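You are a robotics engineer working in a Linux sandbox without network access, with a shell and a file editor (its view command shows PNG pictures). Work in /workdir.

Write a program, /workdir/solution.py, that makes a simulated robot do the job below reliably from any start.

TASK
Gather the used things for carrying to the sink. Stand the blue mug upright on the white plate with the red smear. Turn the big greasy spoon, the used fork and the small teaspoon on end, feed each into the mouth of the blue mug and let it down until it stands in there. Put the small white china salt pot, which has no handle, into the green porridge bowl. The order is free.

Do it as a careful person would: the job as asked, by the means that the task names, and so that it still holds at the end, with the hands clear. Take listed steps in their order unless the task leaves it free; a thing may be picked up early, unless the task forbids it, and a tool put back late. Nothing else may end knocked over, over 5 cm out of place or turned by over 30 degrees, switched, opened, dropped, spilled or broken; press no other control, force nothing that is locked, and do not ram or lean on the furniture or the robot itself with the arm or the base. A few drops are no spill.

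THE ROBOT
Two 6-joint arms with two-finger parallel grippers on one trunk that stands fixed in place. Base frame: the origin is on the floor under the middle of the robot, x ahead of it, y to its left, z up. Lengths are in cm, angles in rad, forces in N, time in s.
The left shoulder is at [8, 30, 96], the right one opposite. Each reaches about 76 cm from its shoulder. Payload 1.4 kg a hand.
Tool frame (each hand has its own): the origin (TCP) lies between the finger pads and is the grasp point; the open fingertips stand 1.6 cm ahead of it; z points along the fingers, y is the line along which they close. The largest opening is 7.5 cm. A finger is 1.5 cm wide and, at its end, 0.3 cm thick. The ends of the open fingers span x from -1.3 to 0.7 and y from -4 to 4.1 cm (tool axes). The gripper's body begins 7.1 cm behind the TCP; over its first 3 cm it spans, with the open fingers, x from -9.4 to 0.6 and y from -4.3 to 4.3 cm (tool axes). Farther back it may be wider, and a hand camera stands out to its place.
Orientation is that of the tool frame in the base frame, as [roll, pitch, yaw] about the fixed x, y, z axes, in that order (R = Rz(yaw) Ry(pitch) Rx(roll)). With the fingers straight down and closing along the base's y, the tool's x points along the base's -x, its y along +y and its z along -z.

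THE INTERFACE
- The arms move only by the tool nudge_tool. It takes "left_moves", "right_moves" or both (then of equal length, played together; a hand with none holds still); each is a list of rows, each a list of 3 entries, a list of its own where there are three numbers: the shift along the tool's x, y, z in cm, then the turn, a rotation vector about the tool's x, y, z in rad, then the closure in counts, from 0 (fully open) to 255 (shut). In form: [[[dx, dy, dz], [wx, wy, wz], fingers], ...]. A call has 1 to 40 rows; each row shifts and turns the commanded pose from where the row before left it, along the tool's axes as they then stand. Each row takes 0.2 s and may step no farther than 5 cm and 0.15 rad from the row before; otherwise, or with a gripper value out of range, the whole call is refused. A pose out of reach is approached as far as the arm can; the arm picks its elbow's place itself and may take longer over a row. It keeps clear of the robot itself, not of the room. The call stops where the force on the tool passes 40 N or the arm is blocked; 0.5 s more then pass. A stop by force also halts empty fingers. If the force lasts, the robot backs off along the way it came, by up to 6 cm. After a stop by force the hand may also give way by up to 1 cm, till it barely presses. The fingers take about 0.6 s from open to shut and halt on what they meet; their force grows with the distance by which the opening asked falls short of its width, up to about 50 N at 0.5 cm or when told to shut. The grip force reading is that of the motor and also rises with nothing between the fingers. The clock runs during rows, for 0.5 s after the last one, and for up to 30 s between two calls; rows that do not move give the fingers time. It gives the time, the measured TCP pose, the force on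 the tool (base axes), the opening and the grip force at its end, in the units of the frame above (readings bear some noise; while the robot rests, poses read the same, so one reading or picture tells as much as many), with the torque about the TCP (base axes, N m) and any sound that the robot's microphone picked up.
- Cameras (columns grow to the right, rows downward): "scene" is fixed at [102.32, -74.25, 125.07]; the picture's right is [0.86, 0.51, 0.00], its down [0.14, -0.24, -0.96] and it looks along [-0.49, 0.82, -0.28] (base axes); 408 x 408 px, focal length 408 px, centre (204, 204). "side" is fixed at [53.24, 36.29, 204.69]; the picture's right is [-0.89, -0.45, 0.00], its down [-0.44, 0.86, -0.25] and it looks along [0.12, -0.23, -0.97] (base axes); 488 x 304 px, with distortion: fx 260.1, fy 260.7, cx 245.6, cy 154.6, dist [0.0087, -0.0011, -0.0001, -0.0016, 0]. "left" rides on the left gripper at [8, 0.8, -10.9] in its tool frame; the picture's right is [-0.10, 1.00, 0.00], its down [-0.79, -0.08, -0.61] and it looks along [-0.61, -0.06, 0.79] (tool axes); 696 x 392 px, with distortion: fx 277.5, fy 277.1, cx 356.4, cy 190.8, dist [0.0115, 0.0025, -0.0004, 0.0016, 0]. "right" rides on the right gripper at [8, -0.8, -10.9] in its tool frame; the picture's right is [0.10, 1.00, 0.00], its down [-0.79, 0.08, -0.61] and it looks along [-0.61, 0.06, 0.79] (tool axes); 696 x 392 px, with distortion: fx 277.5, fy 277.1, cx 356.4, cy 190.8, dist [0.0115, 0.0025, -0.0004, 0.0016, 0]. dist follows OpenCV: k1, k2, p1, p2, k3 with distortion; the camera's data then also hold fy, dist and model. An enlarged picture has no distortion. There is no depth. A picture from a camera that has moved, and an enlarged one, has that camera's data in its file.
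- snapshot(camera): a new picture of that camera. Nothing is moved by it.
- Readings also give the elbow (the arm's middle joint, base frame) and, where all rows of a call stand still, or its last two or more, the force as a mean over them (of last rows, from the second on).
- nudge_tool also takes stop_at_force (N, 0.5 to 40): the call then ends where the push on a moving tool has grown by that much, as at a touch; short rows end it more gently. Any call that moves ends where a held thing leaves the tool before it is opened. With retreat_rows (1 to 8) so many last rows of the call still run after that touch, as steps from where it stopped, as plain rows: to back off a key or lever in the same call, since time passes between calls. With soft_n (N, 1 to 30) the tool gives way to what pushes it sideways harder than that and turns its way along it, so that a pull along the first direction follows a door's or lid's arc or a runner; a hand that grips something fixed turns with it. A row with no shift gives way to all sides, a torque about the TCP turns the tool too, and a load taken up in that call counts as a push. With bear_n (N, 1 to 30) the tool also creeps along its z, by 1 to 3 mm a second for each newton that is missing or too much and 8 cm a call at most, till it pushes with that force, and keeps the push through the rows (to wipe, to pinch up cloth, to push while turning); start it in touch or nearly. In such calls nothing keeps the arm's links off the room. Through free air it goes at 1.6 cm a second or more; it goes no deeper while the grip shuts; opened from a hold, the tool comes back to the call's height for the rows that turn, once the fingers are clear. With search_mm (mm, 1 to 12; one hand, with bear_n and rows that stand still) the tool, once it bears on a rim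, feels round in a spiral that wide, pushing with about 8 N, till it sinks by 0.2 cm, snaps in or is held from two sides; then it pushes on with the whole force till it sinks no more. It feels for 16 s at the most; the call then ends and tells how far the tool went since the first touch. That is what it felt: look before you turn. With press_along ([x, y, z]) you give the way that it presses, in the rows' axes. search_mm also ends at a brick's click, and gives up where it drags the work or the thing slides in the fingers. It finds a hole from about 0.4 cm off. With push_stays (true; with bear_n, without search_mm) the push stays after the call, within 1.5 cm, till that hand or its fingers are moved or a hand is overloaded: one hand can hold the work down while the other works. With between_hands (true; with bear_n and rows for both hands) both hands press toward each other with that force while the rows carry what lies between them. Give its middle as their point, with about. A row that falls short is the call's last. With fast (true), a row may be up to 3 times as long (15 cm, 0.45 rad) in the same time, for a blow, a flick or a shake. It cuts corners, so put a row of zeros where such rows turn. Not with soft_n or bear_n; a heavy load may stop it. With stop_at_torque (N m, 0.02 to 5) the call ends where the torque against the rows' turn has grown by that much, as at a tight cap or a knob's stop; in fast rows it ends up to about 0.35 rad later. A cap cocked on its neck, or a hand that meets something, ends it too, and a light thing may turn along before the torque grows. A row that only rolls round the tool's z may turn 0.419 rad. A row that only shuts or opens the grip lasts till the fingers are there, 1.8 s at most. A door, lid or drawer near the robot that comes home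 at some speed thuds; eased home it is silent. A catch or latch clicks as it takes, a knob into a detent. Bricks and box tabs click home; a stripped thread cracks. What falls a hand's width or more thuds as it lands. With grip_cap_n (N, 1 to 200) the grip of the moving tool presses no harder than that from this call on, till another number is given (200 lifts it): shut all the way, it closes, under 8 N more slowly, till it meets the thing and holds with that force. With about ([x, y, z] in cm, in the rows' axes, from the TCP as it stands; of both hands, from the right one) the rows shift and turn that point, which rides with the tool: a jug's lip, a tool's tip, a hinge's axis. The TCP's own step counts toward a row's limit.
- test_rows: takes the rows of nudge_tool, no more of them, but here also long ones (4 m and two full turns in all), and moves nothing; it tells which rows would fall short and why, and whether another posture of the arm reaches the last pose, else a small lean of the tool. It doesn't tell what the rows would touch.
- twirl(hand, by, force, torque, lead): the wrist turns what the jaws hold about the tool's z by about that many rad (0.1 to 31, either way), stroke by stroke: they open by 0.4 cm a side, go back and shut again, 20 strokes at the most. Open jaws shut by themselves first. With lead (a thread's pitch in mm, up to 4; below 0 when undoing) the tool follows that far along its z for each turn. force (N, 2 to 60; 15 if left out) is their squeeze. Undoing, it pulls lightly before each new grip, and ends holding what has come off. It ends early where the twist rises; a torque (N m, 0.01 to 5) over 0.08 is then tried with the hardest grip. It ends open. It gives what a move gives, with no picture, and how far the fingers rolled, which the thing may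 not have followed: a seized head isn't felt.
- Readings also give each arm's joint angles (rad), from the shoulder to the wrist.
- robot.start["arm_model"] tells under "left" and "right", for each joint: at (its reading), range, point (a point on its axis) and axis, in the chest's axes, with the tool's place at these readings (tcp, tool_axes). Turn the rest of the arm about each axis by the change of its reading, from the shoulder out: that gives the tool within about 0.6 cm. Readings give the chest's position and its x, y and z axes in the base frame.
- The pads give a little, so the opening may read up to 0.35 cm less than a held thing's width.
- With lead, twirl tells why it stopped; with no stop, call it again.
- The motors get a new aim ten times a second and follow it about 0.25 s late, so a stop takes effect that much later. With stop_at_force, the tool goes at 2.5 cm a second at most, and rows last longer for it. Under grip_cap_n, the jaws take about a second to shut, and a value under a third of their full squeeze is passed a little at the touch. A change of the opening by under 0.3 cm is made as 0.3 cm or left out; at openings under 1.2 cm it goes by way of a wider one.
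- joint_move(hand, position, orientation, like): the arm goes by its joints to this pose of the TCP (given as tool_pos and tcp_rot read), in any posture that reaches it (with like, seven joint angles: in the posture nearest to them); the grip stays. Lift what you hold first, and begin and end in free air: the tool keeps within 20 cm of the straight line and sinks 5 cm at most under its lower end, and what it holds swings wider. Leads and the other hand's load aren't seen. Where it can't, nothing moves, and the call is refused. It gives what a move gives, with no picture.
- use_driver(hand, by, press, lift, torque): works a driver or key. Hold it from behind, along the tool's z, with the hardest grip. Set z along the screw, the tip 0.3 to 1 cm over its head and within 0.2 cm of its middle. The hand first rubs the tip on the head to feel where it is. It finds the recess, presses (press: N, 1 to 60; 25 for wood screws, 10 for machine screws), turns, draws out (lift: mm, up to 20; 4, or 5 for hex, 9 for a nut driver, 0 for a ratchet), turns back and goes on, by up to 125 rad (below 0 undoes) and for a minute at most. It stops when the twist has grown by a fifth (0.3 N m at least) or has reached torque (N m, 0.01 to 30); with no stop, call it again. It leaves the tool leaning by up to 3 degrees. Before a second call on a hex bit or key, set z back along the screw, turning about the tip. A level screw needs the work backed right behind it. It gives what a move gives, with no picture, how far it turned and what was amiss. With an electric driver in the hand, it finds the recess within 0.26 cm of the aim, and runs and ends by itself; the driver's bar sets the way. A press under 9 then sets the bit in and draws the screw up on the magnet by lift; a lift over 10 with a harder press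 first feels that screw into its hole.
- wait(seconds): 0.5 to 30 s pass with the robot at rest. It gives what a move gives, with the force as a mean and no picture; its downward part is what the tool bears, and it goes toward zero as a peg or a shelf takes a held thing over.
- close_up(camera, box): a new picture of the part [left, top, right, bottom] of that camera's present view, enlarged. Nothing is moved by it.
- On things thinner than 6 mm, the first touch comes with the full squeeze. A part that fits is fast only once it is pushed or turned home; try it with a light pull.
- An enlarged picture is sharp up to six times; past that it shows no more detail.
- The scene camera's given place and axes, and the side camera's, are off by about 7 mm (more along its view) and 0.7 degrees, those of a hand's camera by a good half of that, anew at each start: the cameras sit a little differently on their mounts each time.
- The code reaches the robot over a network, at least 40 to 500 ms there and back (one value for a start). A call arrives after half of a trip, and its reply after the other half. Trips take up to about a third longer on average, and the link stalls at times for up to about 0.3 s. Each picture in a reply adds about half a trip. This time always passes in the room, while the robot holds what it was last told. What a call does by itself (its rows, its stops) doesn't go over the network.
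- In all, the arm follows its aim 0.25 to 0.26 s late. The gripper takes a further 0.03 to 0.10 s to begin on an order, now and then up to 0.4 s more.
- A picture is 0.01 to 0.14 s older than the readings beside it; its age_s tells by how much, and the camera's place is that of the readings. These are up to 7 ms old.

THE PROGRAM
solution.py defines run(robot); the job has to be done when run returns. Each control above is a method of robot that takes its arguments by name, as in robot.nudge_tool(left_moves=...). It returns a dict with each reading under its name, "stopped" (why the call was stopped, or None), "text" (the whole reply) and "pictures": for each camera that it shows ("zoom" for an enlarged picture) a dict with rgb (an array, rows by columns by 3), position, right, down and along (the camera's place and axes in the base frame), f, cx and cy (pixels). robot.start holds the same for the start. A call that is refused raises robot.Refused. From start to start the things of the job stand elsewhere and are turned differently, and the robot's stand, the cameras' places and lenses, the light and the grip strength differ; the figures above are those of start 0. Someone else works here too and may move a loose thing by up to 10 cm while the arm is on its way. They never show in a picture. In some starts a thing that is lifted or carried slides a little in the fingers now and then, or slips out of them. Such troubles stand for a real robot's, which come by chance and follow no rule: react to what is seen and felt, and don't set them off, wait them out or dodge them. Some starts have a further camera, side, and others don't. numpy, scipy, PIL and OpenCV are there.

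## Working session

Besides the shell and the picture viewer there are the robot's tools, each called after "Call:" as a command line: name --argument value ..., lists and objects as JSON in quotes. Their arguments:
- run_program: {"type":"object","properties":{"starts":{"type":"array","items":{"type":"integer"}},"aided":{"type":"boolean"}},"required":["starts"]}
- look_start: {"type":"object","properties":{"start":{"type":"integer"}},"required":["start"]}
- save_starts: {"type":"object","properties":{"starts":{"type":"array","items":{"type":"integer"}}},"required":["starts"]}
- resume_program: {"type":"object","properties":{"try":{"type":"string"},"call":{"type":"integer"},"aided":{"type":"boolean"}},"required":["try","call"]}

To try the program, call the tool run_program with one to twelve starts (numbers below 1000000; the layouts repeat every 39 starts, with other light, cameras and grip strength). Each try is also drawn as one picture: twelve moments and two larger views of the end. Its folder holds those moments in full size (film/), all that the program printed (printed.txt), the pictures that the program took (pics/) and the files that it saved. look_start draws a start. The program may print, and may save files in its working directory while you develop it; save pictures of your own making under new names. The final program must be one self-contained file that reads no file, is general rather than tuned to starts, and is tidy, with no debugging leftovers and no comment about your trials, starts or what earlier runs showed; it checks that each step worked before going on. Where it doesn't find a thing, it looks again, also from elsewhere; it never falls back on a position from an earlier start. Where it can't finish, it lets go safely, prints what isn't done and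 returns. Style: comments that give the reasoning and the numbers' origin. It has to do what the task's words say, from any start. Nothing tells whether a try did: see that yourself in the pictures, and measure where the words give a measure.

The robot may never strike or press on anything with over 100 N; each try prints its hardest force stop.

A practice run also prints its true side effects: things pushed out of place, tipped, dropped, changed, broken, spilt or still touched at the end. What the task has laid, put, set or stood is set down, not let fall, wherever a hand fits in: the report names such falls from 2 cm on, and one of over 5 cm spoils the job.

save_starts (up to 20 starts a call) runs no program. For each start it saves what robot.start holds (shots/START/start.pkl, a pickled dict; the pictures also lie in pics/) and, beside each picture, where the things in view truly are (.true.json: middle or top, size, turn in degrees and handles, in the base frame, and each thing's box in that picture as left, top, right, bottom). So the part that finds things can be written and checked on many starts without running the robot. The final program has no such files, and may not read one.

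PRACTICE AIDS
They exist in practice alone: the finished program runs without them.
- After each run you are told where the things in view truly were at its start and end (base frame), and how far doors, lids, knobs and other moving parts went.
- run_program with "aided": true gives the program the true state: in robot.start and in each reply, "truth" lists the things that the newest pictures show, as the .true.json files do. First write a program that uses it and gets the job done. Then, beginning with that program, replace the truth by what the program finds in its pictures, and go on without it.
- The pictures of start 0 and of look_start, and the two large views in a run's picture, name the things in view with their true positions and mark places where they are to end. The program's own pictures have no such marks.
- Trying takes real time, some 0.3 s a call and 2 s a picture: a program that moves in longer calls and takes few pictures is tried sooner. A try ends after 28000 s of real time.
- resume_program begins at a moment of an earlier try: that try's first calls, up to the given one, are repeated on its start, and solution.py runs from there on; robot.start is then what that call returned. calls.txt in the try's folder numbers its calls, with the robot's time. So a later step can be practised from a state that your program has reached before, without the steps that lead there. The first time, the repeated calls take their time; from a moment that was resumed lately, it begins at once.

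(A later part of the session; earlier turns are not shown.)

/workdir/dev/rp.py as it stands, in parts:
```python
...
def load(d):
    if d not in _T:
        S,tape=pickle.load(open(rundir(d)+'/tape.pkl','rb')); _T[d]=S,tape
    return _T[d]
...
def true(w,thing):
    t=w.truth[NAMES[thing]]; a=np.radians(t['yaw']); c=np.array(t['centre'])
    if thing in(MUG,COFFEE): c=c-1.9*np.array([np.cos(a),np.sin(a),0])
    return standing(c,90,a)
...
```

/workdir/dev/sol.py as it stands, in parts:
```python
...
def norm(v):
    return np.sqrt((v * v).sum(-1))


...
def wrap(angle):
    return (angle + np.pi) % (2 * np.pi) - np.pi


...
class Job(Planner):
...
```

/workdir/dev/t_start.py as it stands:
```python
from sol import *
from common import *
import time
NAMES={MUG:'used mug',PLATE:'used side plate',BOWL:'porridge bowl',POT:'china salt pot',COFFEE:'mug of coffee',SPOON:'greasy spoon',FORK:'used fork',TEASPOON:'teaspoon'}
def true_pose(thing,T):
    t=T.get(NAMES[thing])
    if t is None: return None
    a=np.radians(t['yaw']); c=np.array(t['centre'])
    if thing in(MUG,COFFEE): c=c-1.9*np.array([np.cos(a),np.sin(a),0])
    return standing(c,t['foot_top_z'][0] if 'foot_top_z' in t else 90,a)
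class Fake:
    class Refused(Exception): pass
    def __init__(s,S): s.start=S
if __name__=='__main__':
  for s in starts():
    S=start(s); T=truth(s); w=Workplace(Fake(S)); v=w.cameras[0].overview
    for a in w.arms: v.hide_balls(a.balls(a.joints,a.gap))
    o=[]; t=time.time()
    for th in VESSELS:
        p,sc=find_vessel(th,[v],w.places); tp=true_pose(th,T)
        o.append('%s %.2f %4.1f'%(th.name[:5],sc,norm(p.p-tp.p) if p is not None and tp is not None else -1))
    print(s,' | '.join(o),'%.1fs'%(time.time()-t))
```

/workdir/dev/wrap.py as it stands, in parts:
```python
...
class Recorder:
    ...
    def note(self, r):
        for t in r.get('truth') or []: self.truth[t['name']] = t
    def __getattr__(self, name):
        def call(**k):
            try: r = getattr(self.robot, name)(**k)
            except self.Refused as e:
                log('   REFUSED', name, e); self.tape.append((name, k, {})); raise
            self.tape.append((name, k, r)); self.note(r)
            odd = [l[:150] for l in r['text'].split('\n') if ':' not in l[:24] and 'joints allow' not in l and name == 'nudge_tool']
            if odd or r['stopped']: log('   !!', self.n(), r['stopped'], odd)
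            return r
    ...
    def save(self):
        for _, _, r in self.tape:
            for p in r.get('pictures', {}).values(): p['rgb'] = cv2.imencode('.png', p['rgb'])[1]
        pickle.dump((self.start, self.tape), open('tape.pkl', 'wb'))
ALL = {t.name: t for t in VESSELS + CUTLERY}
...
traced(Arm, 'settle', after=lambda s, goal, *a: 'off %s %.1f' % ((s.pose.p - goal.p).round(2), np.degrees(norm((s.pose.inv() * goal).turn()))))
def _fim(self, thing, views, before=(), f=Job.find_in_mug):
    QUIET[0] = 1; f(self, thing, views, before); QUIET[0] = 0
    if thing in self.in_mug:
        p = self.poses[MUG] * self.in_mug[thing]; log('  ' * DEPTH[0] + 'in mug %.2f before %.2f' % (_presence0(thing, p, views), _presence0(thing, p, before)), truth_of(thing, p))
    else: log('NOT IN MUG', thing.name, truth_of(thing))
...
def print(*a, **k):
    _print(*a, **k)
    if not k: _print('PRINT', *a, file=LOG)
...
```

```bash
cd /workdir; cat parts/90_run.py; cat dev/exp7.py dev/build.sh dev/lg; cat dev/t_dry.py
```

```text
# --------------------------------------------------------------------------------------------
# The job
# --------------------------------------------------------------------------------------------

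TRIES = 9  # For each thing. Putting it down to take it anew counts as one.
SEARCHES = 3  # A thing that so many searches all over the worktop have missed is given up.


class Job(Planner):
    def is_home(self, thing):
        if thing in CUTLERY:
            return thing in self.in_mug
        known, home = self.known(), HOMES[thing]
        if thing not in known or home not in known or (thing is MUG and known[MUG].toppled):
            return False
        # Up to 3.3 cm from the middle, the mug is on the plate's flat and the pot in the bowl.
        return norm((thing.level_frame(known[thing]).p - known[home].p)[:2]) < 3.3

    def take_hold(self, arm, thing, hold, tool):
        """Closes in on a thing and shuts the jaws on it.

        It may have been moved meanwhile, so there is a look from a safe height, and a last one
        from 4 cm off.
        """
        planned = self.poses[thing]
        way_out = hold.way_out(tool, planned)
        before = arm.ik(tool.shifted(way_out))[0]
        arm.open_to(hold.opening)
        rising = self.rising(arm, before)
        self.watch(arm, [rising[-1], before], planned(thing.hull))
        if len(rising) > 2:
            self.travel(arm, rising[-1])
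            self.confirm(thing, self.glance(planned(thing.hull)))
        self.travel(arm, before)
        arm.settle(tool.shifted(way_out), 0.5)
        seen = self.confirm(thing, self.glance(planned(thing.hull), arm))
        if thing in VESSELS and not planned.toppled:
            tool = tool.shifted(seen.p - planned.p)
        else:
            moved = (seen if thing in VESSELS else self.poses[thing]) * planned.inv()
            tool = Pose((moved * tool).p, rot(2, moved.turn()[2]) @ tool.R)
        arm.settle(tool.shifted(way_out), 0.25)
        arm.hold, arm.grasp = hold, tool.inv() * seen
        self.missing.add(thing)  # From here on a mishap may shift it.
        if thing in VESSELS:
            arm.move(tool.shifted(0.4 * way_out), 0.3)  # A stretched arm first lags by up to 2 cm.
            arm.move(tool)
            arm.open_to(0)
        else:
            arm.move(tool.shifted(1.2 * UP))
            arm.touch_down(2, 1.8, then=[1.8, 1.8, 1.8, 0, 0, 0, 0])
        if not arm.grips():
            raise Setback(f"the {thing.name} is not between the jaws")
        arm.load, arm.grasp, arm.taken_from = thing, arm.pose.inv() * seen, self.poses.pop(thing)
        self.missing.discard(thing)

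    def pick_up(self, arm, thing, tool):
        self.take_hold(arm, thing, HOLDS[thing], tool)
        tool = arm.pose
        slide = self.plan_slide(arm, thing, tool * arm.grasp) if thing in CUTLERY else np.zeros(3)
        if slide.any():
            arm.move(tool.shifted(slide + 0.3 * UP), 0.3)
        arm.move(tool.shifted(slide + arm.hold.lift * UP), 0.4)  # The load makes the arm sag by over 1 cm.
        self.measure_load(arm, self.glance((arm.pose * arm.grasp)(thing.hull), arm))

    def draw_mug_nearer(self):
        arm, hold, tool, slide = self.plan_draw()
        self.take_hold(arm, MUG, hold, tool)
        raised = arm.pose.shifted(hold.lift * UP)  # Just enough to take its weight off the worktop.
        arm.move(raised, 0.4)
        arm.glide(raised.shifted(slide), 0.7)
        arm.touch_down(3, hold.lift + 0.5)
        self.release(arm, COUNTER)
        self.confirm(MUG, self.glance(self.poses[MUG](MUG.hull), arm))

    def measure_load(self, arm, views):
        """Finds how the load sits in the jaws; it may have slid or turned in them."""
        thing, tool, fits = arm.load, arm.pose, []
        if not arm.grips():
            raise Setback(f"the {thing.name} is no longer between the jaws")
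        frame, guesses = arm.hold.seats(thing, arm.grasp, arm.gap)
        for guess in guesses:
            for widen in (1, 2.5):
                for view in views:
                    view.locate()
                pose, score = track(thing, tool * guess, views, widen * np.array(arm.hold.slack), tool * frame)
                fits.append((score - 0.02 * (widen - 1), pose, [view.pose for view in views]))
                if score > CLEAR + 0.05:
                    break
        score, pose, places = max(fits, key=lambda fit: fit[0])
        for view, place in zip(views, places):
            view.pose = place
        if score > SURE:
            arm.grasp = tool.inv() * pose
        elif thing in CUTLERY:  # China cannot have moved far while the jaws' gap is right.
            raise Setback(f"the {thing.name} cannot be made out in the hand")

    def lower(self, arm, goal, feel, short):
        """Lowers the load, the last `feel` cm by touch. It may come to bear up to `short` too high."""
        thing, above = arm.load, arm.pose
        arm.move(goal.shifted(feel * UP) * arm.grasp.inv(), 0.25)
        for force in (3, 4) if thing is MUG else (1, 2):  # The mug weighs about 3 N.
            arm.touch_down(force, feel)
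            feel = (arm.pose * arm.grasp).p[2] - goal.p[2]
            if feel < 0.5:
                break
        if feel > short:  # It bears on something else, unless it has slid down in the jaws.
            self.measure_load(arm, self.glance(goal(thing.hull), arm))
            if (arm.pose * arm.grasp).p[2] - goal.p[2] > short:
                arm.glide(above)
                raise Setback(f"the {thing.name} does not go down far enough")

    def release(self, arm, height):
        """Lets go of the load, and notes it as standing there at a height."""
        thing, pose, arm.load = arm.load, arm.pose * arm.grasp, None
        self.poses[thing] = standing(pose.p, height, pose.yaw)
        self.missing.add(thing)
        arm.let_go()

    def lay_aside(self, arm):
        thing, goal = arm.load, self.plan_rest(arm)
        above = goal.shifted(4 * UP)
        self.watch(arm, [arm.ik(above * arm.grasp.inv())[0]], goal(thing.hull))
        self.carry(arm, above)
        self.lower(arm, goal, 2.5, 2.5)
        self.release(arm, COUNTER)
        if goal.toppled:
            self.poses[thing] = goal
        self.confirm(thing, self.glance(goal(thing.hull), arm))

    def put_in(self, arm):
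        """Takes the load over its home, measures both there, and lets it down."""
        thing, home = arm.load, HOMES[arm.load]
        cost, plan, goal, above = self.plan_homing(arm)
        for look in range(4):
            if cost > 1.4 * WORKABLE:  # With some grace, as each look changes the cost a little.
                return self.lay_aside(arm)
            if look and norm(above(thing.hull) - (arm.pose * arm.grasp)(thing.hull)).max() < 1.5:
                break
            scene = np.vstack([self.poses[home](home.hull), above(thing.hull)])
            if look == 0:
                self.watch(arm, [arm.ik(pose * arm.grasp.inv())[0] for pose in (goal, above)], scene)
            self.carry(arm, above)
            arm.settle(above * arm.grasp.inv(), 0.4)
            views = self.glance(scene, arm)
            self.measure_load(arm, views)
            self.confirm(home, views)
            cost, plan, goal, above = self.plan_homing(arm, plan)
        else:
            raise Setback(f"the {thing.name} does not stay put in the hand")
        arm.settle(above * arm.grasp.inv(), 0.25)
        # A piece's head may come to bear on the heads of those that are in already.
        self.lower(arm, goal, *((2.0, 1.5) if thing in VESSELS else (7.0, 3.5)))
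        self.release(arm, self.poses[home].p[2] + home.floor)
        self.rise(arm)
        after = self.glance(np.vstack([self.poses[home](home.hull), goal(thing.hull)]), arm)
        self.confirm(thing if thing in VESSELS else MUG, after)
        if thing in CUTLERY:
            still = ([view for view in group if view.source is not arm] for group in (after, views))
            self.find_in_mug(thing, goal.yaw + np.pi, *still)

    def bring(self, thing, misses):
        """One try at bringing a thing home, or at least nearer to that."""
        arm = next((arm for arm in self.arms if arm.load), None)
        if arm and misses >= 2:
            return self.lay_aside(arm)
        for each in (HOMES[thing], thing):
            if each in self.missing:
                self.seek(each)
        if self.is_home(thing):
            return
        if arm and thing in CUTLERY and not self.is_home(MUG):
            return self.lay_aside(arm)
        if arm is None:
            grasp = self.plan_grasp(thing)
            if grasp is None and thing is MUG and not self.poses[MUG].toppled:
                return self.draw_mug_nearer()
            if grasp is None:
                self.missing.add(thing)  # It may have been seen wrongly.
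                raise Setback(f"no hand gets at the {thing.name}")
            arm, tool = grasp
            self.pick_up(arm, thing, tool)
        self.put_in(arm)

    def recover(self):
        """After a setback: notes a load that has slipped out, and takes empty hands out of the way."""
        for arm in self.arms:
            if arm.load:
                arm.open_to(0)
                if not arm.grips() or arm.hold is not HOLDS[arm.load]:
                    self.release(arm, COUNTER)
            elif arm.hold:
                arm.let_go()
        for arm in self.arms:
            if not arm.load:
                self.withdraw(arm)

    def finish(self):
        """Empties the hands and takes them clear, then looks whether the china is still in place."""
        for arm in self.arms:
            if arm.load and not self.attempt(self.lay_aside, arm) and arm.load:
                self.attempt(arm.touch_down, 2, 10)  # The last resort: down onto whatever is below.
                self.attempt(self.release, arm, COUNTER)
            self.attempt(self.withdraw, arm)
        for thing in (POT, MUG):
            if self.is_home(thing):
                views = self.glance(np.vstack([self.poses[each](each.hull) for each in (thing, HOMES[thing])]))
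                self.attempt(self.confirm, thing, views)

    def attempt(self, step, *arguments):
        try:
            step(*arguments)
            return True
        except Setback as setback:
            print(f"Setback: {setback}.")
        try:
            self.recover()
        except Setback as setback:
            print(f"Setback: {setback}.")
        return False

    def work(self):
        tries, misses = dict.fromkeys(HOMES, TRIES), 0

        def to_do():
            # The mug is carried best while it is empty, so the cutlery waits for it.
            return [thing for thing, home in HOMES.items() if tries[thing] > 0 and not self.is_home(thing)
                    and max(self.fruitless[thing], self.fruitless[home]) < SEARCHES
                    and (home is not MUG or self.is_home(MUG))]

        while to_do():
            thing = next((arm.load for arm in self.arms if arm.load), to_do()[0])
            tries[thing] -= 1
            misses = 0 if self.attempt(self.bring, thing, misses) else misses + 1
            if not any(arm.load for arm in self.arms):
                misses = 0
            if not to_do() or tries[thing] <= 0:
                self.finish()


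def run(robot):
    job = Job(robot)
    if job.attempt(job.survey) or job.attempt(job.survey):
        job.work()
    for thing, home in HOMES.items():
        if not job.is_home(thing):
            print(f"Not done: the {thing.name} has not been put {'on' if home is PLATE else 'into'} the {home.name}.")
log(os.getcwd())
def run(robot, f=run):
    global DROP
    if int(robot.start['pictures']['scene']['rgb'].sum()) % 2: DROP = ('side',)
    log('DROP', DROP); f(robot)
#!/bin/bash
# build.sh [experiment file]: joins the parts; with an experiment, adds the recorder and it
cd /workdir
cat parts/*.py > dev/sol.py
if [ -n "$1" ]; then cat parts/*.py dev/wrap.py dev/$1 > solution.py; else cp dev/sol.py solution.py; fi
#!/bin/bash
# lg run from to : terse log between line numbers
sed -n "${2:-1},${3:-999}p" /workdir/runs/$1*/log.txt | grep -v -e 'watch(' -e 'CHECKPOINT' -e 'plan_slide.*\[0. 0. 0.\]' -e ' put_in(.*) $' -e ' pick_up(.*) $' ${4:+-e "$4"} | sed -E 's/settle\([^)]*\)/settle/; s/plan_homing\(([a-z]*)[^)]*\) -> \(([0-9.]*) \[[^]]*\]/plan_homing(\1) \2/; s/measure_load\([^)]*\)\)/measure_load/; s/ +/ /g' | cut -c1-200
"""dry run of the whole job with perfect kinematics and sight; args: mode, starts"""
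from t_start import *
import sys, sol
mode=sys.argv[1]
def setq(a,P):
    r=a.link.readings; r[a.name+'_tool_pos']=np.array(P.p); r[a.name+'_tcp_rot']=Rotation.from_matrix(np.array(P.R)).as_euler('xyz')
class Dry(Job):
    def glance(s,*a): return []
    def confirm(s,thing,views): s.missing.discard(thing); return s.poses[thing]
    def measure_load(s,*a): pass
    def seek(s,thing): s.missing.discard(thing)
    def find_in_mug(s,thing,way,*a):
        u=RANDOM.random((1,5)); u[0,4]=np.clip(.4+.17*RANDOM.normal(),0,1); s.in_mug[thing]=thing.stood(u,way-s.poses[MUG].yaw)[0]; s.missing.discard(thing); del s.poses[thing]
    def lower(s,arm,goal,feel,short): arm.move(goal.shifted(feel*UP)*arm.grasp.inv()); arm.move(goal*arm.grasp.inv())
    def lay_aside(s,arm): s.notes.append('aside'); Job.lay_aside(s,arm); s.notes[-1]+='%.0f'%np.degrees(s.poses[s.cur].tilt)
    def take_hold(s,arm,thing,hold,tool): s.cur=thing; s.notes.append('%s:%s%s t%.0f'%(thing.name[:4],arm.name[0],hold.__name__[0],np.degrees(np.pi-tool.tilt))); Job.take_hold(s,arm,thing,hold,tool)
def send(a,rows,**o):
    w=W[0]
    for p,r,c in rows:
        P=a.read_pose*Pose.of(np.r_[p,r]); setq(a,P); w.rows+=1
        q,m=a.read_ik(P); w.margin=min(w.margin,m)
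        b=a.balls(q,a.gap)[:-3]
        if a.load: b=np.vstack([b,carry_balls(P*a.grasp,a.load.balls)])
        for name,(back,half) in w.others.items():
            l=np.abs(back(b[:,:3]))-half; d=(norm(np.maximum(l,0))+np.minimum(l.max(1),0)-b[:,3]).min(); w.near[name]=min(w.near.get(name,99),d)
        a.link.readings[a.name+'_finger_gap']=max(7.5*(1-c/255),sum(a.hold.widths)/2 if a.hold and c==255 else 0)
def touch(a,force,distance,then=()):
    if then: a.move(a.pose.shifted(-1.2*UP)); a.open_to(0)
Arm.send=send; Arm.touch_down=touch; W=[0]
def world(s):
    S=start(s); T=truth(s); w=W[0]=Dry(Fake(S)); w.link.readings=dict(S); w.notes=[]; w.near={}; w.rows=0; w.margin=9
    for a in w.arms: setq(a,a.read_fk(PARKED))
    for th in VESSELS+CUTLERY:
        p=true_pose(th,T)
        if p is not None:
            w.poses[th]=standing(p.p,90,p.yaw); w.missing.discard(th); w.extent.append(w.poses[th].p+circle(20 if th is PLATE else th.size+3,0,8))
    w.others={n:(Pose(t['centre'],rot(2,np.radians(t['yaw']))).inv(),np.array(t['size'])/2) for n,t in T.items() if n not in NAMES.values() and t.get('size') and t.get('yaw') is not None and 'centre' in t and t['centre'][2]>89}
    pts=np.vstack([p(th.hull) for th,p in w.poses.items()])[:,:2]; w.worktop=ConvexHull(pts).equations; w.worktop[:,2]-=5
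    w.stone=w.places[w.off_stone(w.places)<0]
    for n,(back,half) in w.others.items(): w.stone=w.stone[(np.abs(back(w.stone))-half)[:,:2].max(1)>1]
    return w
for s in ([int(x) for x in sys.argv[3:]] or [x for x in starts() if x<39 and x not in (15,19)][int(sys.argv[2])::2]):
    w=world(s); t=time.time()
    if mode in('pot','mug'):
        th=POT if mode=='pot' else MUG; yaw=RANDOM.uniform(-np.pi,np.pi); p=w.poses[th].p
        near=min(w.arms,key=lambda a:norm(a.base-p)); d=(near.base-p)*[1,1,0]; p=p+d/norm(d)*max(norm(d)-62,0)*(th is MUG)
        w.poses[th]=placed(rot(2,yaw)@rot(1,th.side_tilt)@rot(2,RANDOM.choice([-1.1,1.1])),th.height/2*UP,p+th.radius*UP); w.notes.append('r%.0f mouth%4.0f'%(norm(d),np.degrees(wrap(yaw-bearing(-d)))))
        w.fruitless.update({x:9 for x in HOMES if x is not th})
    sol.print=lambda x: w.notes.append('['+x[9:]+']')
    w.work()
    print('%2d'%s,'OK ' if all(w.is_home(x) for x in HOMES if w.fruitless[x]<9) else 'BAD',' '.join(w.notes)[:330],'| m%.2f rows %d'%(w.margin,w.rows),{k:round(float(v),1) for k,v in w.near.items() if v<2.5},'%.0fs'%(time.time()-t),flush=True)
```

```bash
cd /workdir; python3 - <<'E'
s=open('dev/wrap.py').read()
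s=s.replace("def _fim(self, thing, views, before=(), f=Job.find_in_mug):\n    QUIET[0] = 1; f(self, thing, views, before)","def _fim(self, thing, way, views, before=(), f=Job.find_in_mug):\n    QUIET[0] = 1; f(self, thing, way, views, before)")
s=s.replace("""            try: r = getattr(self.robot, name)(**k)
""","""            if len(self.tape) > 750: raise RuntimeError('call budget')
            try: r = getattr(self.robot, name)(**k)
""")
s=s.replace("self.tape.append((name, k, r)); self.note(r)","self.tape.append((name, k, dict(r, pictures={c: dict(p, rgb=cv2.imencode('.png', p['rgb'])[1]) for c, p in r.get('pictures', {}).items()}))); self.note(r)")
s=s.replace("""        for _, _, r in self.tape:
            for p in r.get('pictures', {}).values(): p['rgb'] = cv2.imencode('.png', p['rgb'])[1]
""","")
open('dev/wrap.py','w').write(s)
E
sleep 420; cat dev/dry0.txt
```

```text
 0 OK  salt:lB t65 blue:rE t82 blue:rR t70 fork:lH t10 big :rH t15 aside0 big :rH t6 teas:rH t33 aside0 teas:rH t1 | m0.02 rows 1266 {'dish brush': -1.5} 65s
 2 OK  salt:lB t62 blue:rR t50 fork:lH t9 big :rH t14 teas:rH t9 | m-0.00 rows 866 {} 34s
 4 OK  salt:lB t66 blue:rR t44 fork:lH t6 big :rH t15 teas:rH t9 | m0.06 rows 918 {} 39s
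 6 OK  salt:lB t58 blue:rR t54 fork:lH t15 big :rH t4 teas:rH t19 | m0.02 rows 844 {} 34s
 8 OK  salt:lB t63 blue:rR t54 fork:rH t34 big :rH t12 teas:rH t5 | m-0.01 rows 838 {} 40s
10 OK  salt:lB t62 blue:rR t53 fork:lH t7 big :rH t2 teas:rH t18 | m0.00 rows 845 {} 32s
12 OK  salt:lB t56 blue:lR t62 fork:lH t2 big :lH t13 teas:lH t39 aside0 teas:lH t7 | m0.00 rows 1039 {} 44s
14 OK  salt:lB t55 blue:rR t57 fork:lH t2 big :rH t7 teas:rH t22 | m0.05 rows 930 {} 37s
17 OK  salt:lB t62 blue:rR t67 fork:lH t13 big :rH t10 teas:rH t23 aside0 teas:rH t2 | m0.07 rows 939 {} 46s
20 OK  salt:lB t56 blue:rR t55 fork:lH t21 big :rH t3 teas:rH t15 | m0.00 rows 803 {} 43s
22 OK  salt:rB t67 blue:rR t48 fork:rH t9 big :rH t9 teas:rH t4 | m0.07 rows 884 {} 34s
24 OK  salt:lB t56 blue:rR t54 fork:lH t11 big :rH t7 teas:rH t16 | m0.06 rows 864 {} 32s
```

```bash
cd /workdir; cat parts/40_things.py
```

```text
# --------------------------------------------------------------------------------------------
# The things, and finding them
# --------------------------------------------------------------------------------------------

class Vessel:
    """A round piece of china. Its origin is under its middle; a handle points along x.

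    `side_tilt` is how far it leans when it lies on its side, given for those that are carried.
    """

    def __init__(self, name, profile, wall, floor, colour, handle=False, side_tilt=0.0):
        self.name, self.profile, self.colour = name, np.array(profile, float), colour
        self.wall, self.floor, self.side_tilt = wall, floor, side_tilt
        self.radius, self.size = self.profile[:, 0].max(), self.profile.max()
        self.lip, self.height = self.profile[-1]
        self.hull = np.vstack([circle(r, z, 16) for r, z in profile])
        self.skin = np.vstack([circle(r, z, 48) for r, z in profile])
        self.bar = np.zeros((0, 3))
        if handle:
            self.bar = subdivide([[4.5, 0, 8.1], [5.9, 0, 7.7], [7.0, 0, 6.2], [7.2, 0, 4.8],
                                  [6.8, 0, 3.2], [5.7, 0, 2.0], [4.5, 0, 1.6]], 1.0)
        rings = np.vstack([circle(r - 0.8, max(z, 0.8), 12)[1:] for r, z in profile[::2]]
                          + [circle(self.lip - 0.8, self.height - 0.8, 12)[1:], self.bar])
        self.balls = np.c_[rings, np.full(len(rings), 0.8)]
        # Distances from the china, tabled by radius and height in steps of 0.1 cm.
        shell = subdivide([[0, floor], [np.interp(floor, *self.profile.T[::-1]), floor]], 0.05)
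        shell = np.vstack([shell, subdivide(profile, 0.05), subdivide(self.profile - [wall, 0], 0.05)])
        table = np.ones((200, 300), bool)
        table[(shell[:, 1] * 10).round().astype(int) + 50, (shell[:, 0] * 10).round().astype(int)] = False
        self.table = ndimage.distance_transform_edt(table) / 10

    def distance(self, points):
        rows, columns = (points[..., 2] * 10 + 50.5).astype(int), (norm(points[..., :2]) * 10 + 0.5).astype(int)
        distance = self.table[np.clip(rows, 0, 199), np.minimum(columns, 299)]
        if len(self.bar):
            distance = np.minimum(distance, ball_distance(points, self.balls[-len(self.bar):]))
        return distance

    def level_frame(self, pose):
        """Level axes at its middle. If it lies, x points to its mouth."""
        axis = pose.R[..., 2]
        return Pose(pose.p + self.height / 2 * axis, rot(2, bearing(axis)))

    def crossed_by(self, lines):
        """Whether lines of closely spaced points pass through the wall."""
        z = lines[..., 2]
        inside = norm(lines[..., :2]) < np.interp(z, *self.profile.T[::-1])
        return ((inside[:, 1:] != inside[:, :-1]) & (z[:, 1:] < self.height) & (z[:, 1:] > 0)).any(1)

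    def outline(self, eye):
        """Silhouette and rim as seen from a point. All of the china is convex."""
        lip = circle(self.lip, self.height - 0.1)
        if not self.wall:  # A plate's foot is hidden in its shadow.
            return segments(lip)
        towards, eye = rot(2, bearing(eye)), vec(norm(eye[:2]), 0, eye[2])
        rays = (self.skin - eye) @ rot(1, np.arctan2(-eye[0], self.height / 2 - eye[2]))
        corners = cv2.convexHull((100 * rays[:, :2] / rays[:, 2:]).astype(np.float32), returnPoints=False)[:, 0]
        lines = [subdivide(self.skin[np.r_[corners, corners[0]]], 0.6)]
        if eye[2] > self.height + 0.1 * eye[0]:  # Seen from above, the near lip stands out too.
            inner = circle(self.lip - self.wall, self.height - 0.05)
            lines += [inner[:9], inner[28:]] + [lip[:8], lip[29:]] * (self.colour != "white")
        return segments(*lines) @ towards.T

    def colour_marks(self):
        """Rings of points, the way they face (outward, upward), a colour, and if it is wanted."""
        around = (circle(self.radius + 1.5, 0, 8), (0.6, 0.8), self.colour, False)
        if not self.wall:
            return [(circle(0.85 * self.lip, self.height - 0.3, 8), (0, 1), "white", True),
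                    (circle(1.8, self.floor, 4), (0, 1), "red", True), around]
        marks = [(circle(self.lip - self.wall - 0.1, self.height - 0.7, 8), (-0.95, 0.3), "white", True)]
        for z in (0.4 * self.height, 0.75 * self.height):
            low, r, high = np.interp([z - 0.5, z, z + 0.5], *self.profile.T[::-1])
            marks.append((circle(r, z, 8), (1, low - high), self.colour, True))
        return marks + [around]


class Cutlery:
    """A spoon or fork lying on its back. Its origin is under its middle, its head along x."""

    THICKNESS = 0.24

    def __init__(self, name, profile, scale=1.0, tines=0.0):
        # The profile gives, from the handle's end on: distance, half the width, height.
        profile = np.array(profile) * scale
        self.name, self.length = name, profile[-1, 0]
        self.size = self.length / 2
        self.profile = profile - [self.size, 0, 0]
        edge = subdivide(self.profile, 0.6 * scale)
        self.edges = segments(edge, edge[::-1] * [1, -1, 1], np.array([edge[0] * [1, -1, 1], edge[0]]))
        if tines:
            tine = edge[edge[:, 0] > self.size - tines]
            self.edges = np.vstack([self.edges] + [segments(tine * [1, y, 1]) for y in (0.33, -0.33)])
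        self.hull = np.vstack([edge, edge * [1, -1, 1]])
        edge = subdivide(self.profile, 0.9)
        centres = np.vstack([edge, edge * [1, -1, 1], edge[edge[:, 1] > 0.8] * [1, 0, 1]])
        self.balls = np.c_[centres, np.full(len(centres), 0.15)]

    def distance(self, points):
        return ball_distance(points, self.balls)

    def point(self, x):
        return vec(x, 0, np.interp(x, self.profile[:, 0], self.profile[:, 2]))

    def lying(self, place, yaw, flipped, ground):
        """Its pose on uneven ground, to within 0.5 cm. It bears on its handle's end and its head."""
        pose = standing(place, 0, yaw)
        low, high = ground(pose(self.point(np.array([-0.75, 0.6]) * self.size))) + flipped * np.array([0.6, 1.8])
        slope = (high - low) / (1.35 * self.size)
        return pose * Pose((low + 0.75 * self.size * slope) * UP, rot(1, -np.arctan(slope)) @ rot(0, np.pi * flipped))

    def stood(self, u, way):
        """Poses in the mug, for points of the unit cube.

        The head slides to the wall and the handle rests on the rim, up to 1.3 rad off the way
        it leant when it was let go.
        """
        foot = vec(span(u[:, 0], -3.0, -0.8), span(u[:, 1], -1.5, 1.5), MUG.floor)
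        down = foot - vec(span(u[:, 2], 2.6, 3.5), 0, MUG.height)
        R = rot(2, bearing(down)) @ rot(1, np.arctan2(-down[:, 2], norm(down[:, :2])))
        pose = placed(R @ rot(0, span(u[:, 3], -4, 4)), [self.size, 0, 0.8], foot)
        return Pose(R=rot(2, way + span(u[:, 4], -1.3, 1.3))) * pose

    def outline(self, eye):
        """The near edge shows its lower side, the far edge its upper one."""
        near = np.tanh(self.edges[..., 1:2] * eye[1])
        return self.edges - near * np.sign(eye[2]) * self.THICKNESS / 2 * UP


class Fingers:
    """The edges of each open finger that its own camera sees: the pad's two, and the back's."""

    size = 4.0
    EDGES = ([[0.47, 3.78, 1.57], [-0.2, 3.78, 1.68], [-0.9, 3.77, 1.23], [-2.37, 3.74, -0.97], [-3.6, 3.75, -2.85]],
             [[0.51, 3.75, 1.35], [0.93, 3.75, -3.22], [1.18, 3.75, -5.89]],
             [[0.6, 4.01, 1.43], [0.6, 4.52, -1.3], [0.8, 5.33, -3.72], [1.0, 5.85, -5.56]])

    def outline(self, eye):
        return segments(*[subdivide(line, 0.2) * [1, side, 1] for line in self.EDGES for side in (1, -1)])


# Profiles give radius and height; `floor` is the height of the bottom inside.
MUG_PROFILE = [[3.3, 0], [3.75, 0.3], [3.88, 1.0], [3.88, 5.0], [3.88, 9.2], [3.85, 9.5]]
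MUG = Vessel("blue mug", MUG_PROFILE, 0.38, 0.7, "blue", handle=True, side_tilt=np.pi / 2)
COFFEE = Vessel("yellow mug", MUG_PROFILE, 0.38, 0.7, "yellow", handle=True)
PLATE = Vessel("plate", [[6.0, 0], [9.92, 2.0]], 0, 0.7, "white")
BOWL = Vessel("green bowl", [[3.5, 0], [5.0, 1.2], [6.3, 2.8], [7.1, 4.6], [7.45, 6.8]], 0.35, 0.8, "green")
POT = Vessel("salt pot", [[2.0, 0], [2.7, 0.3], [3.05, 0.9], [3.4, 2.6], [3.57, 4.0], [3.3, 5.5],
                          [2.65, 7.4]], 0.3, 0.5, "white", side_tilt=1.38)
SPOON_PROFILE = [[0, 0.25, 0.3], [0.3, 0.52, 0.27], [0.8, 0.62, 0.24], [2.2, 0.61, 0.2], [4.5, 0.56, 0.5],
                 [8.0, 0.42, 1.1], [11.5, 0.28, 1.65], [12.4, 0.33, 1.6], [12.9, 0.85, 1.45],
                 [13.6, 1.45, 1.35], [14.5, 1.83, 1.3], [15.6, 1.97, 1.3], [16.8, 1.8, 1.3],
                 [17.9, 1.3, 1.3], [18.6, 0.7, 1.3], [18.9, 0, 1.3]]
SPOON = Cutlery("big spoon", SPOON_PROFILE)
TEASPOON = Cutlery("teaspoon", SPOON_PROFILE, scale=14.0 / 18.9)
FORK = Cutlery("fork", [[0, 0.2, 0.3], [0.3, 0.48, 0.27], [0.8, 0.56, 0.24], [2.3, 0.55, 0.2],
                        [4.5, 0.5, 0.4], [8.0, 0.38, 0.9], [11.3, 0.25, 1.35], [12.0, 0.45, 1.25],
                        [13.0, 1.0, 0.95], [14.2, 1.25, 0.45], [15.3, 1.22, 0.2], [16.5, 1.18, 0.45],
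                        [18.0, 1.1, 1.2], [19.5, 1.05, 2.1]], tines=5.0)
VESSELS, CUTLERY = (PLATE, MUG, BOWL, POT, COFFEE), (TEASPOON, FORK, SPOON)


def colour_score(thing, poses, views):
    """The share of a vessel's marks that have the right colour, were it at each of the poses."""
    marks = thing.colour_marks()
    right, weight = np.zeros((2, len(marks), len(poses.p)))
    for view in views:
        tints = {name: tint(view.rgb, name).astype(np.float32) for name in {m[2] for m in marks}}
        near, free = np.flatnonzero(view.may_show(poses.p, thing.size)), view.free
        for k, (ring, (out, up), name, wanted) in enumerate(marks):
            normals = Pose(R=poses.R[near])(out * ring[1:] * [1, 1, 0] / ring[0, 0] + up * UP)
            points = poses[near](ring[1:])
            sight, uv = view.pose.p - points, view.project(points)
            facing = np.maximum((sight * normals).sum(-1) / norm(sight) - 0.1, 0) * sample(free, uv)
            has = sample(tints[name], uv)
            right[k, near] += (facing * (has if wanted else 1 - has)).sum(-1)
            weight[k, near] += facing.sum(-1)
    # Marks that are out of sight count as doubtful. One kind that is wrong spoils the whole.
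    return np.exp(np.log((right + 0.15) / (weight + 0.5)).mean(0))


def turn_to_handle(thing, pose, views):
    """Turns a mug about its axis till its handle has its colour. Over its own body that tells nothing."""
    if not len(thing.bar):
        return pose
    turned = pose * Pose(R=rot(2, np.radians(np.arange(0, 360, 4))))
    votes = np.zeros(len(turned.p))
    for view in views:
        body = np.zeros_like(view.free)
        corners = view.project(pose(thing.hull))
        if corners.min() > -1e4:
            cv2.fillConvexPoly(body, cv2.convexHull(corners.round().astype(np.int32)), 1)
            vote = (2 * tint(view.rgb, thing.colour) - 1.0) * view.free * (1 - body)
            votes += sample(vote.astype(np.float32), view.project(turned(thing.bar))).sum(-1)
    return turned[ndimage.gaussian_filter1d(votes, 1.5, mode="wrap").argmax()]


def find_vessel(thing, views, places, fallen=False):
    """Colour names the likely poses; the outline picks among them. Gives pose and score."""
    attitudes = [Pose(places)]
    if fallen and thing.side_tilt:
        attitudes += [placed(rot(2, yaw) @ rot(1, thing.side_tilt), thing.height / 2 * UP, places + thing.radius * UP)
                      for yaw in np.arange(8) * np.pi / 4]
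    colours = np.array([colour_score(thing, poses, views) for poses in attitudes])
    best, best_score = attitudes[0][colours[0].argmax()], 0.0
    for _ in range(24 + len(attitudes)):
        i, k = np.unravel_index(colours.argmax(), colours.shape)
        if colours[i, k] < 0.3 or best_score > 0.55 * colours[i, k] ** 0.5:  # No outline scores more.
            break
        colours[i, norm(places - places[k]) < 3.5] = 0
        pose = attitudes[i][k]
        pose, score = fit_outline(thing, pose, views, [2.2, 2.2, 0, 0, 0, 0.5 * pose.toppled],
                                  thing.level_frame(pose), finest=0.2)
        score *= colour_score(thing, pose[None], views)[0] ** 0.5
        if score > best_score:
            best, best_score = pose, score
    # A toppled thing may lie on the plate's slope.
    spread = np.r_[0.6, 0.6, best.toppled * np.array([0.8, 0, 0.15, 0.15])]
    best = turn_to_handle(thing, fit_outline(thing, best, views, spread, thing.level_frame(best))[0], views)
    return best, presence(thing, best, views) * colour_score(thing, best[None], views)[0] ** 0.5


def ground_edges(views):
    """The views' edges, laid on the map at the height of a handle."""
    total, weight = np.zeros(MAP.shape[:2], np.complex64), np.zeros(MAP.shape[:2], np.float32)
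    coarse = MAP[::4, ::4] + 0.8 * UP
    for view in views:
        # Steep, close views count most: the pieces are not flat, and their edges are fine.
        steepness = (view.pose.p[2] - COUNTER) / norm(coarse - view.pose.p)
        trust = view.sees(coarse) * steepness ** 3 * np.minimum(view.scale(coarse) / 9, 1) ** 2
        trust = cv2.resize(trust.astype(np.float32), MAP.shape[1::-1])
        field = view.field(0)
        rows, columns = np.nonzero(norm(field) * view.free > 0.15)
        strength = field[rows, columns, 0] + 1j * field[rows, columns, 1]
        way = np.exp(0.5j * np.angle(strength))
        spots = view.on_level(vec(columns, rows), COUNTER + 0.8)
        steps = view.on_level(vec(columns + way.real, rows + way.imag), COUNTER + 0.8) - spots
        cells = map_cell(spots).round().astype(int)
        inside = ((cells >= 0) & (cells < MAP.shape[1::-1])).all(1)
        drawn = np.zeros_like(total)
        np.add.at(drawn, (cells[inside, 1], cells[inside, 0]),
                  (np.abs(strength) * np.minimum(norm(steps), 0.3) * np.exp(2j * bearing(steps)))[inside])
        total += trust * drawn
        weight += trust
    return total / np.maximum(weight, 0.3)


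def cutlery_candidates(thing, edges, allowed, count=8):
    """The places and turns at which a piece's outline fits the map of edges best."""
    rows, columns = (np.flatnonzero(allowed.any(axis)) for axis in (1, 0))
    window = np.s_[max(rows[0] - 60, 0):rows[-1] + 60, max(columns[0] - 60, 0):columns[-1] + 60]
    shape = [fft.next_fast_len(n) for n in edges[window].shape]
    smooth = ndimage.gaussian_filter(edges[window], 1.0)
    spectrum = fft.fft2(smooth / (np.abs(smooth) + 0.1), shape)  # Faint edges count nearly in full.
    # A line that runs on past the ends is the worktop's front or a joint, and counts against.
    beyond = segments(*[subdivide([[way * (thing.size + 1), y, 0], [way * (thing.size + 5), y, 0]], 0.5)
                        for way in (1, -1) for y in (0.3, -0.3)])
    weights = np.r_[np.ones(len(thing.edges)), np.full(len(beyond), -0.7 * len(thing.edges) / len(beyond))]
    best, turn = np.zeros((2, *shape))
    for yaw in np.radians(np.arange(0, 180, 3)):
        pieces = np.vstack([thing.edges, beyond]) @ rot(2, yaw).T
        cells = (pieces.mean(1) * MAP_SCALE).round().astype(int)
        template = np.zeros(shape, np.complex64)
        np.add.at(template, (cells[:, 0], cells[:, 1]), weights * np.exp(-2j * bearing(pieces[:, 1] - pieces[:, 0])))
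        # Mirroring the template through its middle turns the piece end for end.
        for angle, kernel in ((yaw + np.pi, fft.fft2(template)), (yaw, fft.fft2(template.conj()).conj())):
            response = fft.ifft2(spectrum * kernel).real
            turn[response > best] = angle
            best = np.maximum(best, response)
    places = MAP[window]
    best = best[:places.shape[0], :places.shape[1]] * allowed[window]
    found = []
    for _ in range(count):
        cell = np.unravel_index(best.argmax(), best.shape)
        found.append(standing(places[cell], COUNTER, turn[cell]))
        best[norm(places - places[cell]) < 2.5] = 0
    return found


def likeness(thing, pose, views):
    """Like presence, but both sides of head and handle have to show, which no plain edge achieves."""
    total, share = np.zeros((2, 4))
    for outline, support, weight in best_supports(thing, pose, views):
        x, y, _ = outline.mean(1).T
        part = 2 * (x > 0.28 * thing.size) + (y > 0)
        total += weight * np.bincount(part, support, 4) / len(part)
        share += weight * np.bincount(part, minlength=4) / len(part)
    return np.exp(np.log(np.maximum(total / np.maximum(share, 0.05), 0.02)).mean())


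def overlap(thing, pose, other, other_pose):
    """Whether a piece of cutlery and another thing would be in the same place."""
    return np.mean(other.distance((other_pose.inv() * pose)(thing.hull)) < 0.7) > 0.3


def find_cutlery(things, views, allowed, taken, ground=None):
    """Pose and score of each piece that is found. Each spot goes to the piece that fits best.

    With `ground` given, a piece may also have fallen onto the plate, or landed face down.
    """
    edges = ground_edges(views)
    fits, found, taken = [], {}, {other: pose for other, pose in taken.items() if not (ground and other is PLATE)}
    for thing in things:
        for guess in cutlery_candidates(thing, edges, allowed):
            for yaw in guess.yaw + np.array([0, np.pi]):  # The flat map does not tell head from handle.
                starts = [standing(guess.p, COUNTER, yaw)]
                starts += [thing.lying(guess.p, yaw, flipped, ground) for flipped in (0, 1) if ground]
                for start in starts:
                    pose = fit_outline(thing, start, views, [1.6, 0.6, 0, 0, 0, 0.06], finest=0.15)[0]
                    fits.append((thing, pose, likeness(thing, pose, views)))
    for thing, pose, _ in sorted(fits, key=lambda fit: -fit[2]):
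        if thing not in found and not any(overlap(thing, pose, *other) for other in taken.items()):
            free = ground is not None
            pose = fit_outline(thing, pose, views, [0.4, 0.4, 0.7 * free, 0.3 * free, 0.08 * free, 0.03])[0]
            taken[thing], found[thing] = pose, (pose, likeness(thing, pose, views))
    return found
```

```bash
cd /workdir/dev; sleep 100; cat dry0.txt | tail -7; python3 - <<'E'
s=open('t_dry.py').read()
s=s.replace("w.near[name]=min(w.near.get(name,99),d)","w.near[name]=min(w.near.get(name,99),d)\n            if d<0.5 and 'V' in os.environ: print('  near',name,round(d,1),w.notes[-1],a.name,'load' if a.load else '',P.p.round(1),[f.name for f in traceback.extract_stack()][-7:-2], int((norm(np.maximum(l,0))+np.minimum(l.max(1),0)-b[:,3]).argmin()),len(b))")
s=s.replace("import sys, sol","import sys, sol, os, traceback")
open('t_dry.py','w').write(s)
E
V=1 OMP_NUM_THREADS=1 timeout 300 python3 t_dry.py all 0 0; python3 - <<'E'
import json
for t in json.load(open('/workdir/start0/pics/000_side.true.json')) if 0 else []: print(t)
E
ls /workdir/shots/0/pics
```

```text
14 OK  salt:lB t55 blue:rR t57 fork:lH t2 big :rH t7 teas:rH t22 | m0.05 rows 930 {} 37s
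17 OK  salt:lB t62 blue:rR t67 fork:lH t13 big :rH t10 teas:rH t23 aside0 teas:rH t2 | m0.07 rows 939 {} 46s
20 OK  salt:lB t56 blue:rR t55 fork:lH t21 big :rH t3 teas:rH t15 | m0.00 rows 803 {} 43s
22 OK  salt:rB t67 blue:rR t48 fork:rH t9 big :rH t9 teas:rH t4 | m0.07 rows 884 {} 34s
24 OK  salt:lB t56 blue:rR t54 fork:lH t11 big :rH t7 teas:rH t16 | m0.06 rows 864 {} 32s
26 OK  salt:lB t56 blue:rR t51 fork:lH t22 big :rH t12 teas:rH t3 | m0.01 rows 1078 {} 41s
28 OK  salt:lB t57 blue:rR t50 fork:lH t6 big :rH t12 teas:rH t5 | m0.06 rows 865 {} 34s
  near dish brush 0.4 blue:rE t82 right  [ 79.  -29.   97.7] ['draw_mug_nearer', 'take_hold', 'take_hold', 'move', 'glide'] 36 44
  near dish brush 0.1 blue:rE t82 right  [ 79.3 -29.   97.7] ['draw_mug_nearer', 'take_hold', 'take_hold', 'move', 'glide'] 36 44
  near dish brush 0.1 blue:rE t82 right  [ 79.3 -29.   97.7] ['draw_mug_nearer', 'take_hold', 'take_hold', 'move', 'glide'] 36 44
  near dish brush -0.7 blue:rE t82 right  [ 80.1 -28.9  97.5] ['draw_mug_nearer', 'take_hold', 'take_hold', 'move', 'glide'] 36 44
  near dish brush -1.5 blue:rE t82 right  [ 80.8 -28.9  97.3] ['draw_mug_nearer', 'take_hold', 'take_hold', 'move', 'glide'] 36 44
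  near dish brush -1.5 blue:rE t82 right  [ 80.8 -28.9  97.3] ['draw_mug_nearer', 'take_hold', 'take_hold', 'move', 'glide'] 36 44
  near dish brush -1.5 blue:rE t82 right  [ 80.8 -28.9  97.3] ['attempt', 'bring', 'draw_mug_nearer', 'take_hold', 'take_hold'] 36 44
  near dish brush -1.5 blue:rE t82 right  [ 80.8 -28.9  97.3] ['attempt', 'bring', 'draw_mug_nearer', 'take_hold', 'take_hold'] 36 44
  near dish brush -1.3 blue:rE t82 right load [ 80.8 -28.9  98.6] ['attempt', 'bring', 'draw_mug_nearer', 'move', 'glide'] 36 103
  near dish brush -1.3 blue:rE t82 right load [ 80.8 -28.9  98.6] ['attempt', 'bring', 'draw_mug_nearer', 'move', 'glide'] 36 103
  near dish brush -1.5 blue:rE t82 right load [ 80.8 -28.9  97. ] ['attempt', 'bring', 'draw_mug_nearer', 'move', 'settle'] 36 103
  near dish brush -1.5 blue:rE t82 right load [ 80.8 -28.9  97. ] ['attempt', 'bring', 'draw_mug_nearer', 'move', 'settle'] 36 103
  near dish brush -1.3 blue:rE t82 right load [ 80.8 -28.9  98.6] ['attempt', 'bring', 'draw_mug_nearer', 'move', 'settle'] 36 103
  near dish brush -1.3 blue:rE t82 right load [ 80.8 -28.9  98.6] ['attempt', 'bring', 'draw_mug_nearer', 'move', 'settle'] 36 103
  near dish brush -1.5 blue:rE t82 right load [ 80.8 -28.9  97. ] ['attempt', 'bring', 'draw_mug_nearer', 'move', 'settle'] 36 103
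  near dish brush -1.5 blue:rE t82 right load [ 80.8 -28.9  97. ] ['attempt', 'bring', 'draw_mug_nearer', 'move', 'settle'] 36 103
  near dish brush -1.3 blue:rE t82 right load [ 80.8 -28.9  98.6] ['attempt', 'bring', 'draw_mug_nearer', 'move', 'settle'] 36 103
  near dish brush -1.3 blue:rE t82 right load [ 80.8 -28.9  98.6] ['attempt', 'bring', 'draw_mug_nearer', 'move', 'settle'] 36 103
  near dish brush -1.5 blue:rE t82 right load [ 80.8 -28.9  97. ] ['attempt', 'bring', 'draw_mug_nearer', 'move', 'settle'] 36 103
  near dish brush -1.5 blue:rE t82 right load [ 80.8 -28.9  97. ] ['attempt', 'bring', 'draw_mug_nearer', 'move', 'settle'] 36 103
  near dish brush -1.3 blue:rE t82 right load [ 80.8 -28.9  98.6] ['attempt', 'bring', 'draw_mug_nearer', 'move', 'settle'] 36 103
  near dish brush -1.3 blue:rE t82 right load [ 80.8 -28.9  98.6] ['attempt', 'bring', 'draw_mug_nearer', 'move', 'settle'] 36 103
  near dish brush -1.5 blue:rE t82 right load [ 80.8 -28.9  97. ] ['attempt', 'bring', 'draw_mug_nearer', 'move', 'settle'] 36 103
  near dish brush -1.5 blue:rE t82 right load [ 80.8 -28.9  97. ] ['attempt', 'bring', 'draw_mug_nearer', 'move', 'settle'] 36 103
  near dish brush -1.3 blue:rE t82 right load [ 80.6 -29.1  97.6] ['work', 'attempt', 'bring', 'draw_mug_nearer', 'glide'] 36 103
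  near dish brush -0.8 blue:rE t82 right load [ 80.2 -29.2  97.6] ['work', 'attempt', 'bring', 'draw_mug_nearer', 'glide'] 36 103
  near dish brush -0.2 blue:rE t82 right load [ 79.5 -29.5  97.7] ['work', 'attempt', 'bring', 'draw_mug_nearer', 'glide'] 36 103
  near dish brush 0.5 blue:rE t82 right load [ 78.9 -29.7  97.7] ['work', 'attempt', 'bring', 'draw_mug_nearer', 'glide'] 36 103
  near dish brush 0.5 blue:rE t82 right load [ 74.5 -31.2  98. ] ['work', 'attempt', 'bring', 'draw_mug_nearer', 'glide'] 98 103
  near dish brush -0.1 blue:rE t82 right load [ 73.8 -31.4  98. ] ['work', 'attempt', 'bring', 'draw_mug_nearer', 'glide'] 99 103
  near dish brush -0.3 blue:rE t82 right load [ 73.2 -31.6  98. ] ['work', 'attempt', 'bring', 'draw_mug_nearer', 'glide'] 99 103
  near dish brush -0.5 blue:rE t82 right load [ 72.6 -31.9  98.1] ['work', 'attempt', 'bring', 'draw_mug_nearer', 'glide'] 99 103
  near dish brush -0.7 blue:rE t82 right load [ 71.9 -32.1  98.1] ['work', 'attempt', 'bring', 'draw_mug_nearer', 'glide'] 99 103
  near dish brush -0.8 blue:rE t82 right load [ 71.3 -32.3  98.1] ['work', 'attempt', 'bring', 'draw_mug_nearer', 'glide'] 99 103
  near dish brush -0.8 blue:rE t82 right load [ 70.7 -32.5  98.2] ['work', 'attempt', 'bring', 'draw_mug_nearer', 'glide'] 99 103
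  near dish brush -0.7 blue:rE t82 right load [ 70.  -32.7  98.2] ['work', 'attempt', 'bring', 'draw_mug_nearer', 'glide'] 99 103
  near dish brush -0.8 blue:rE t82 right load [ 69.4 -32.9  98.2] ['work', 'attempt', 'bring', 'draw_mug_nearer', 'glide'] 100 103
  near dish brush -0.9 blue:rE t82 right load [ 69.  -33.1  98.3] ['work', 'attempt', 'bring', 'draw_mug_nearer', 'glide'] 100 103
  near dish brush -1.0 blue:rE t82 right load [ 68.8 -33.2  98.3] ['work', 'attempt', 'bring', 'draw_mug_nearer', 'glide'] 100 103
  near dish brush -1.0 blue:rE t82 right load [ 68.8 -33.2  98.3] ['work', 'attempt', 'bring', 'draw_mug_nearer', 'glide'] 100 103
  near dish brush -1.0 blue:rR t70 right load [ 71.2 -23.7 100.4] ['attempt', 'bring', 'pick_up', 'move', 'glide'] 100 103
  near dish brush -0.6 blue:rR t70 right load [ 71.2 -23.7 101.3] ['attempt', 'bring', 'pick_up', 'move', 'glide'] 100 103
  near dish brush 0.0 blue:rR t70 right load [ 71.2 -23.7 102.2] ['attempt', 'bring', 'pick_up', 'move', 'glide'] 101 103
  near dish brush 0.2 blue:rR t70 right load [ 71.3 -23.7 102.5] ['attempt', 'bring', 'pick_up', 'move', 'settle'] 101 103
  near dish brush 0.2 blue:rR t70 right load [ 71.3 -23.7 102.5] ['attempt', 'bring', 'pick_up', 'move', 'settle'] 101 103
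  near dish brush 0.2 blue:rR t70 right load [ 71.3 -23.7 102.5] ['attempt', 'bring', 'pick_up', 'move', 'settle'] 101 103
  near dish brush 0.2 blue:rR t70 right load [ 71.3 -23.7 102.5] ['attempt', 'bring', 'pick_up', 'move', 'settle'] 101 103
  near dish brush 0.2 blue:rR t70 right load [ 71.3 -23.7 102.5] ['attempt', 'bring', 'pick_up', 'move', 'settle'] 101 103
  near dish brush 0.2 blue:rR t70 right load [ 71.3 -23.7 102.5] ['attempt', 'bring', 'pick_up', 'move', 'settle'] 101 103
  near dish brush 0.2 blue:rR t70 right load [ 71.3 -23.7 102.5] ['attempt', 'bring', 'pick_up', 'move', 'settle'] 101 103
  near dish brush 0.2 blue:rR t70 right load [ 71.3 -23.7 102.5] ['attempt', 'bring', 'pick_up', 'move', 'settle'] 101 103
 0 OK  salt:lB t65 blue:rE t82 blue:rR t70 fork:lH t10 big :rH t15 aside0 big :rH t6 teas:rH t33 aside0 teas:rH t1 | m0.02 rows 1266 {'dish brush': -1.5} 68s
000_left.json
000_left.png
000_left.true.json
000_right.json
000_right.png
000_right.true.json
000_scene.json
000_scene.png
000_scene.true.json
000_side.json
000_side.png
000_side.true.json
```

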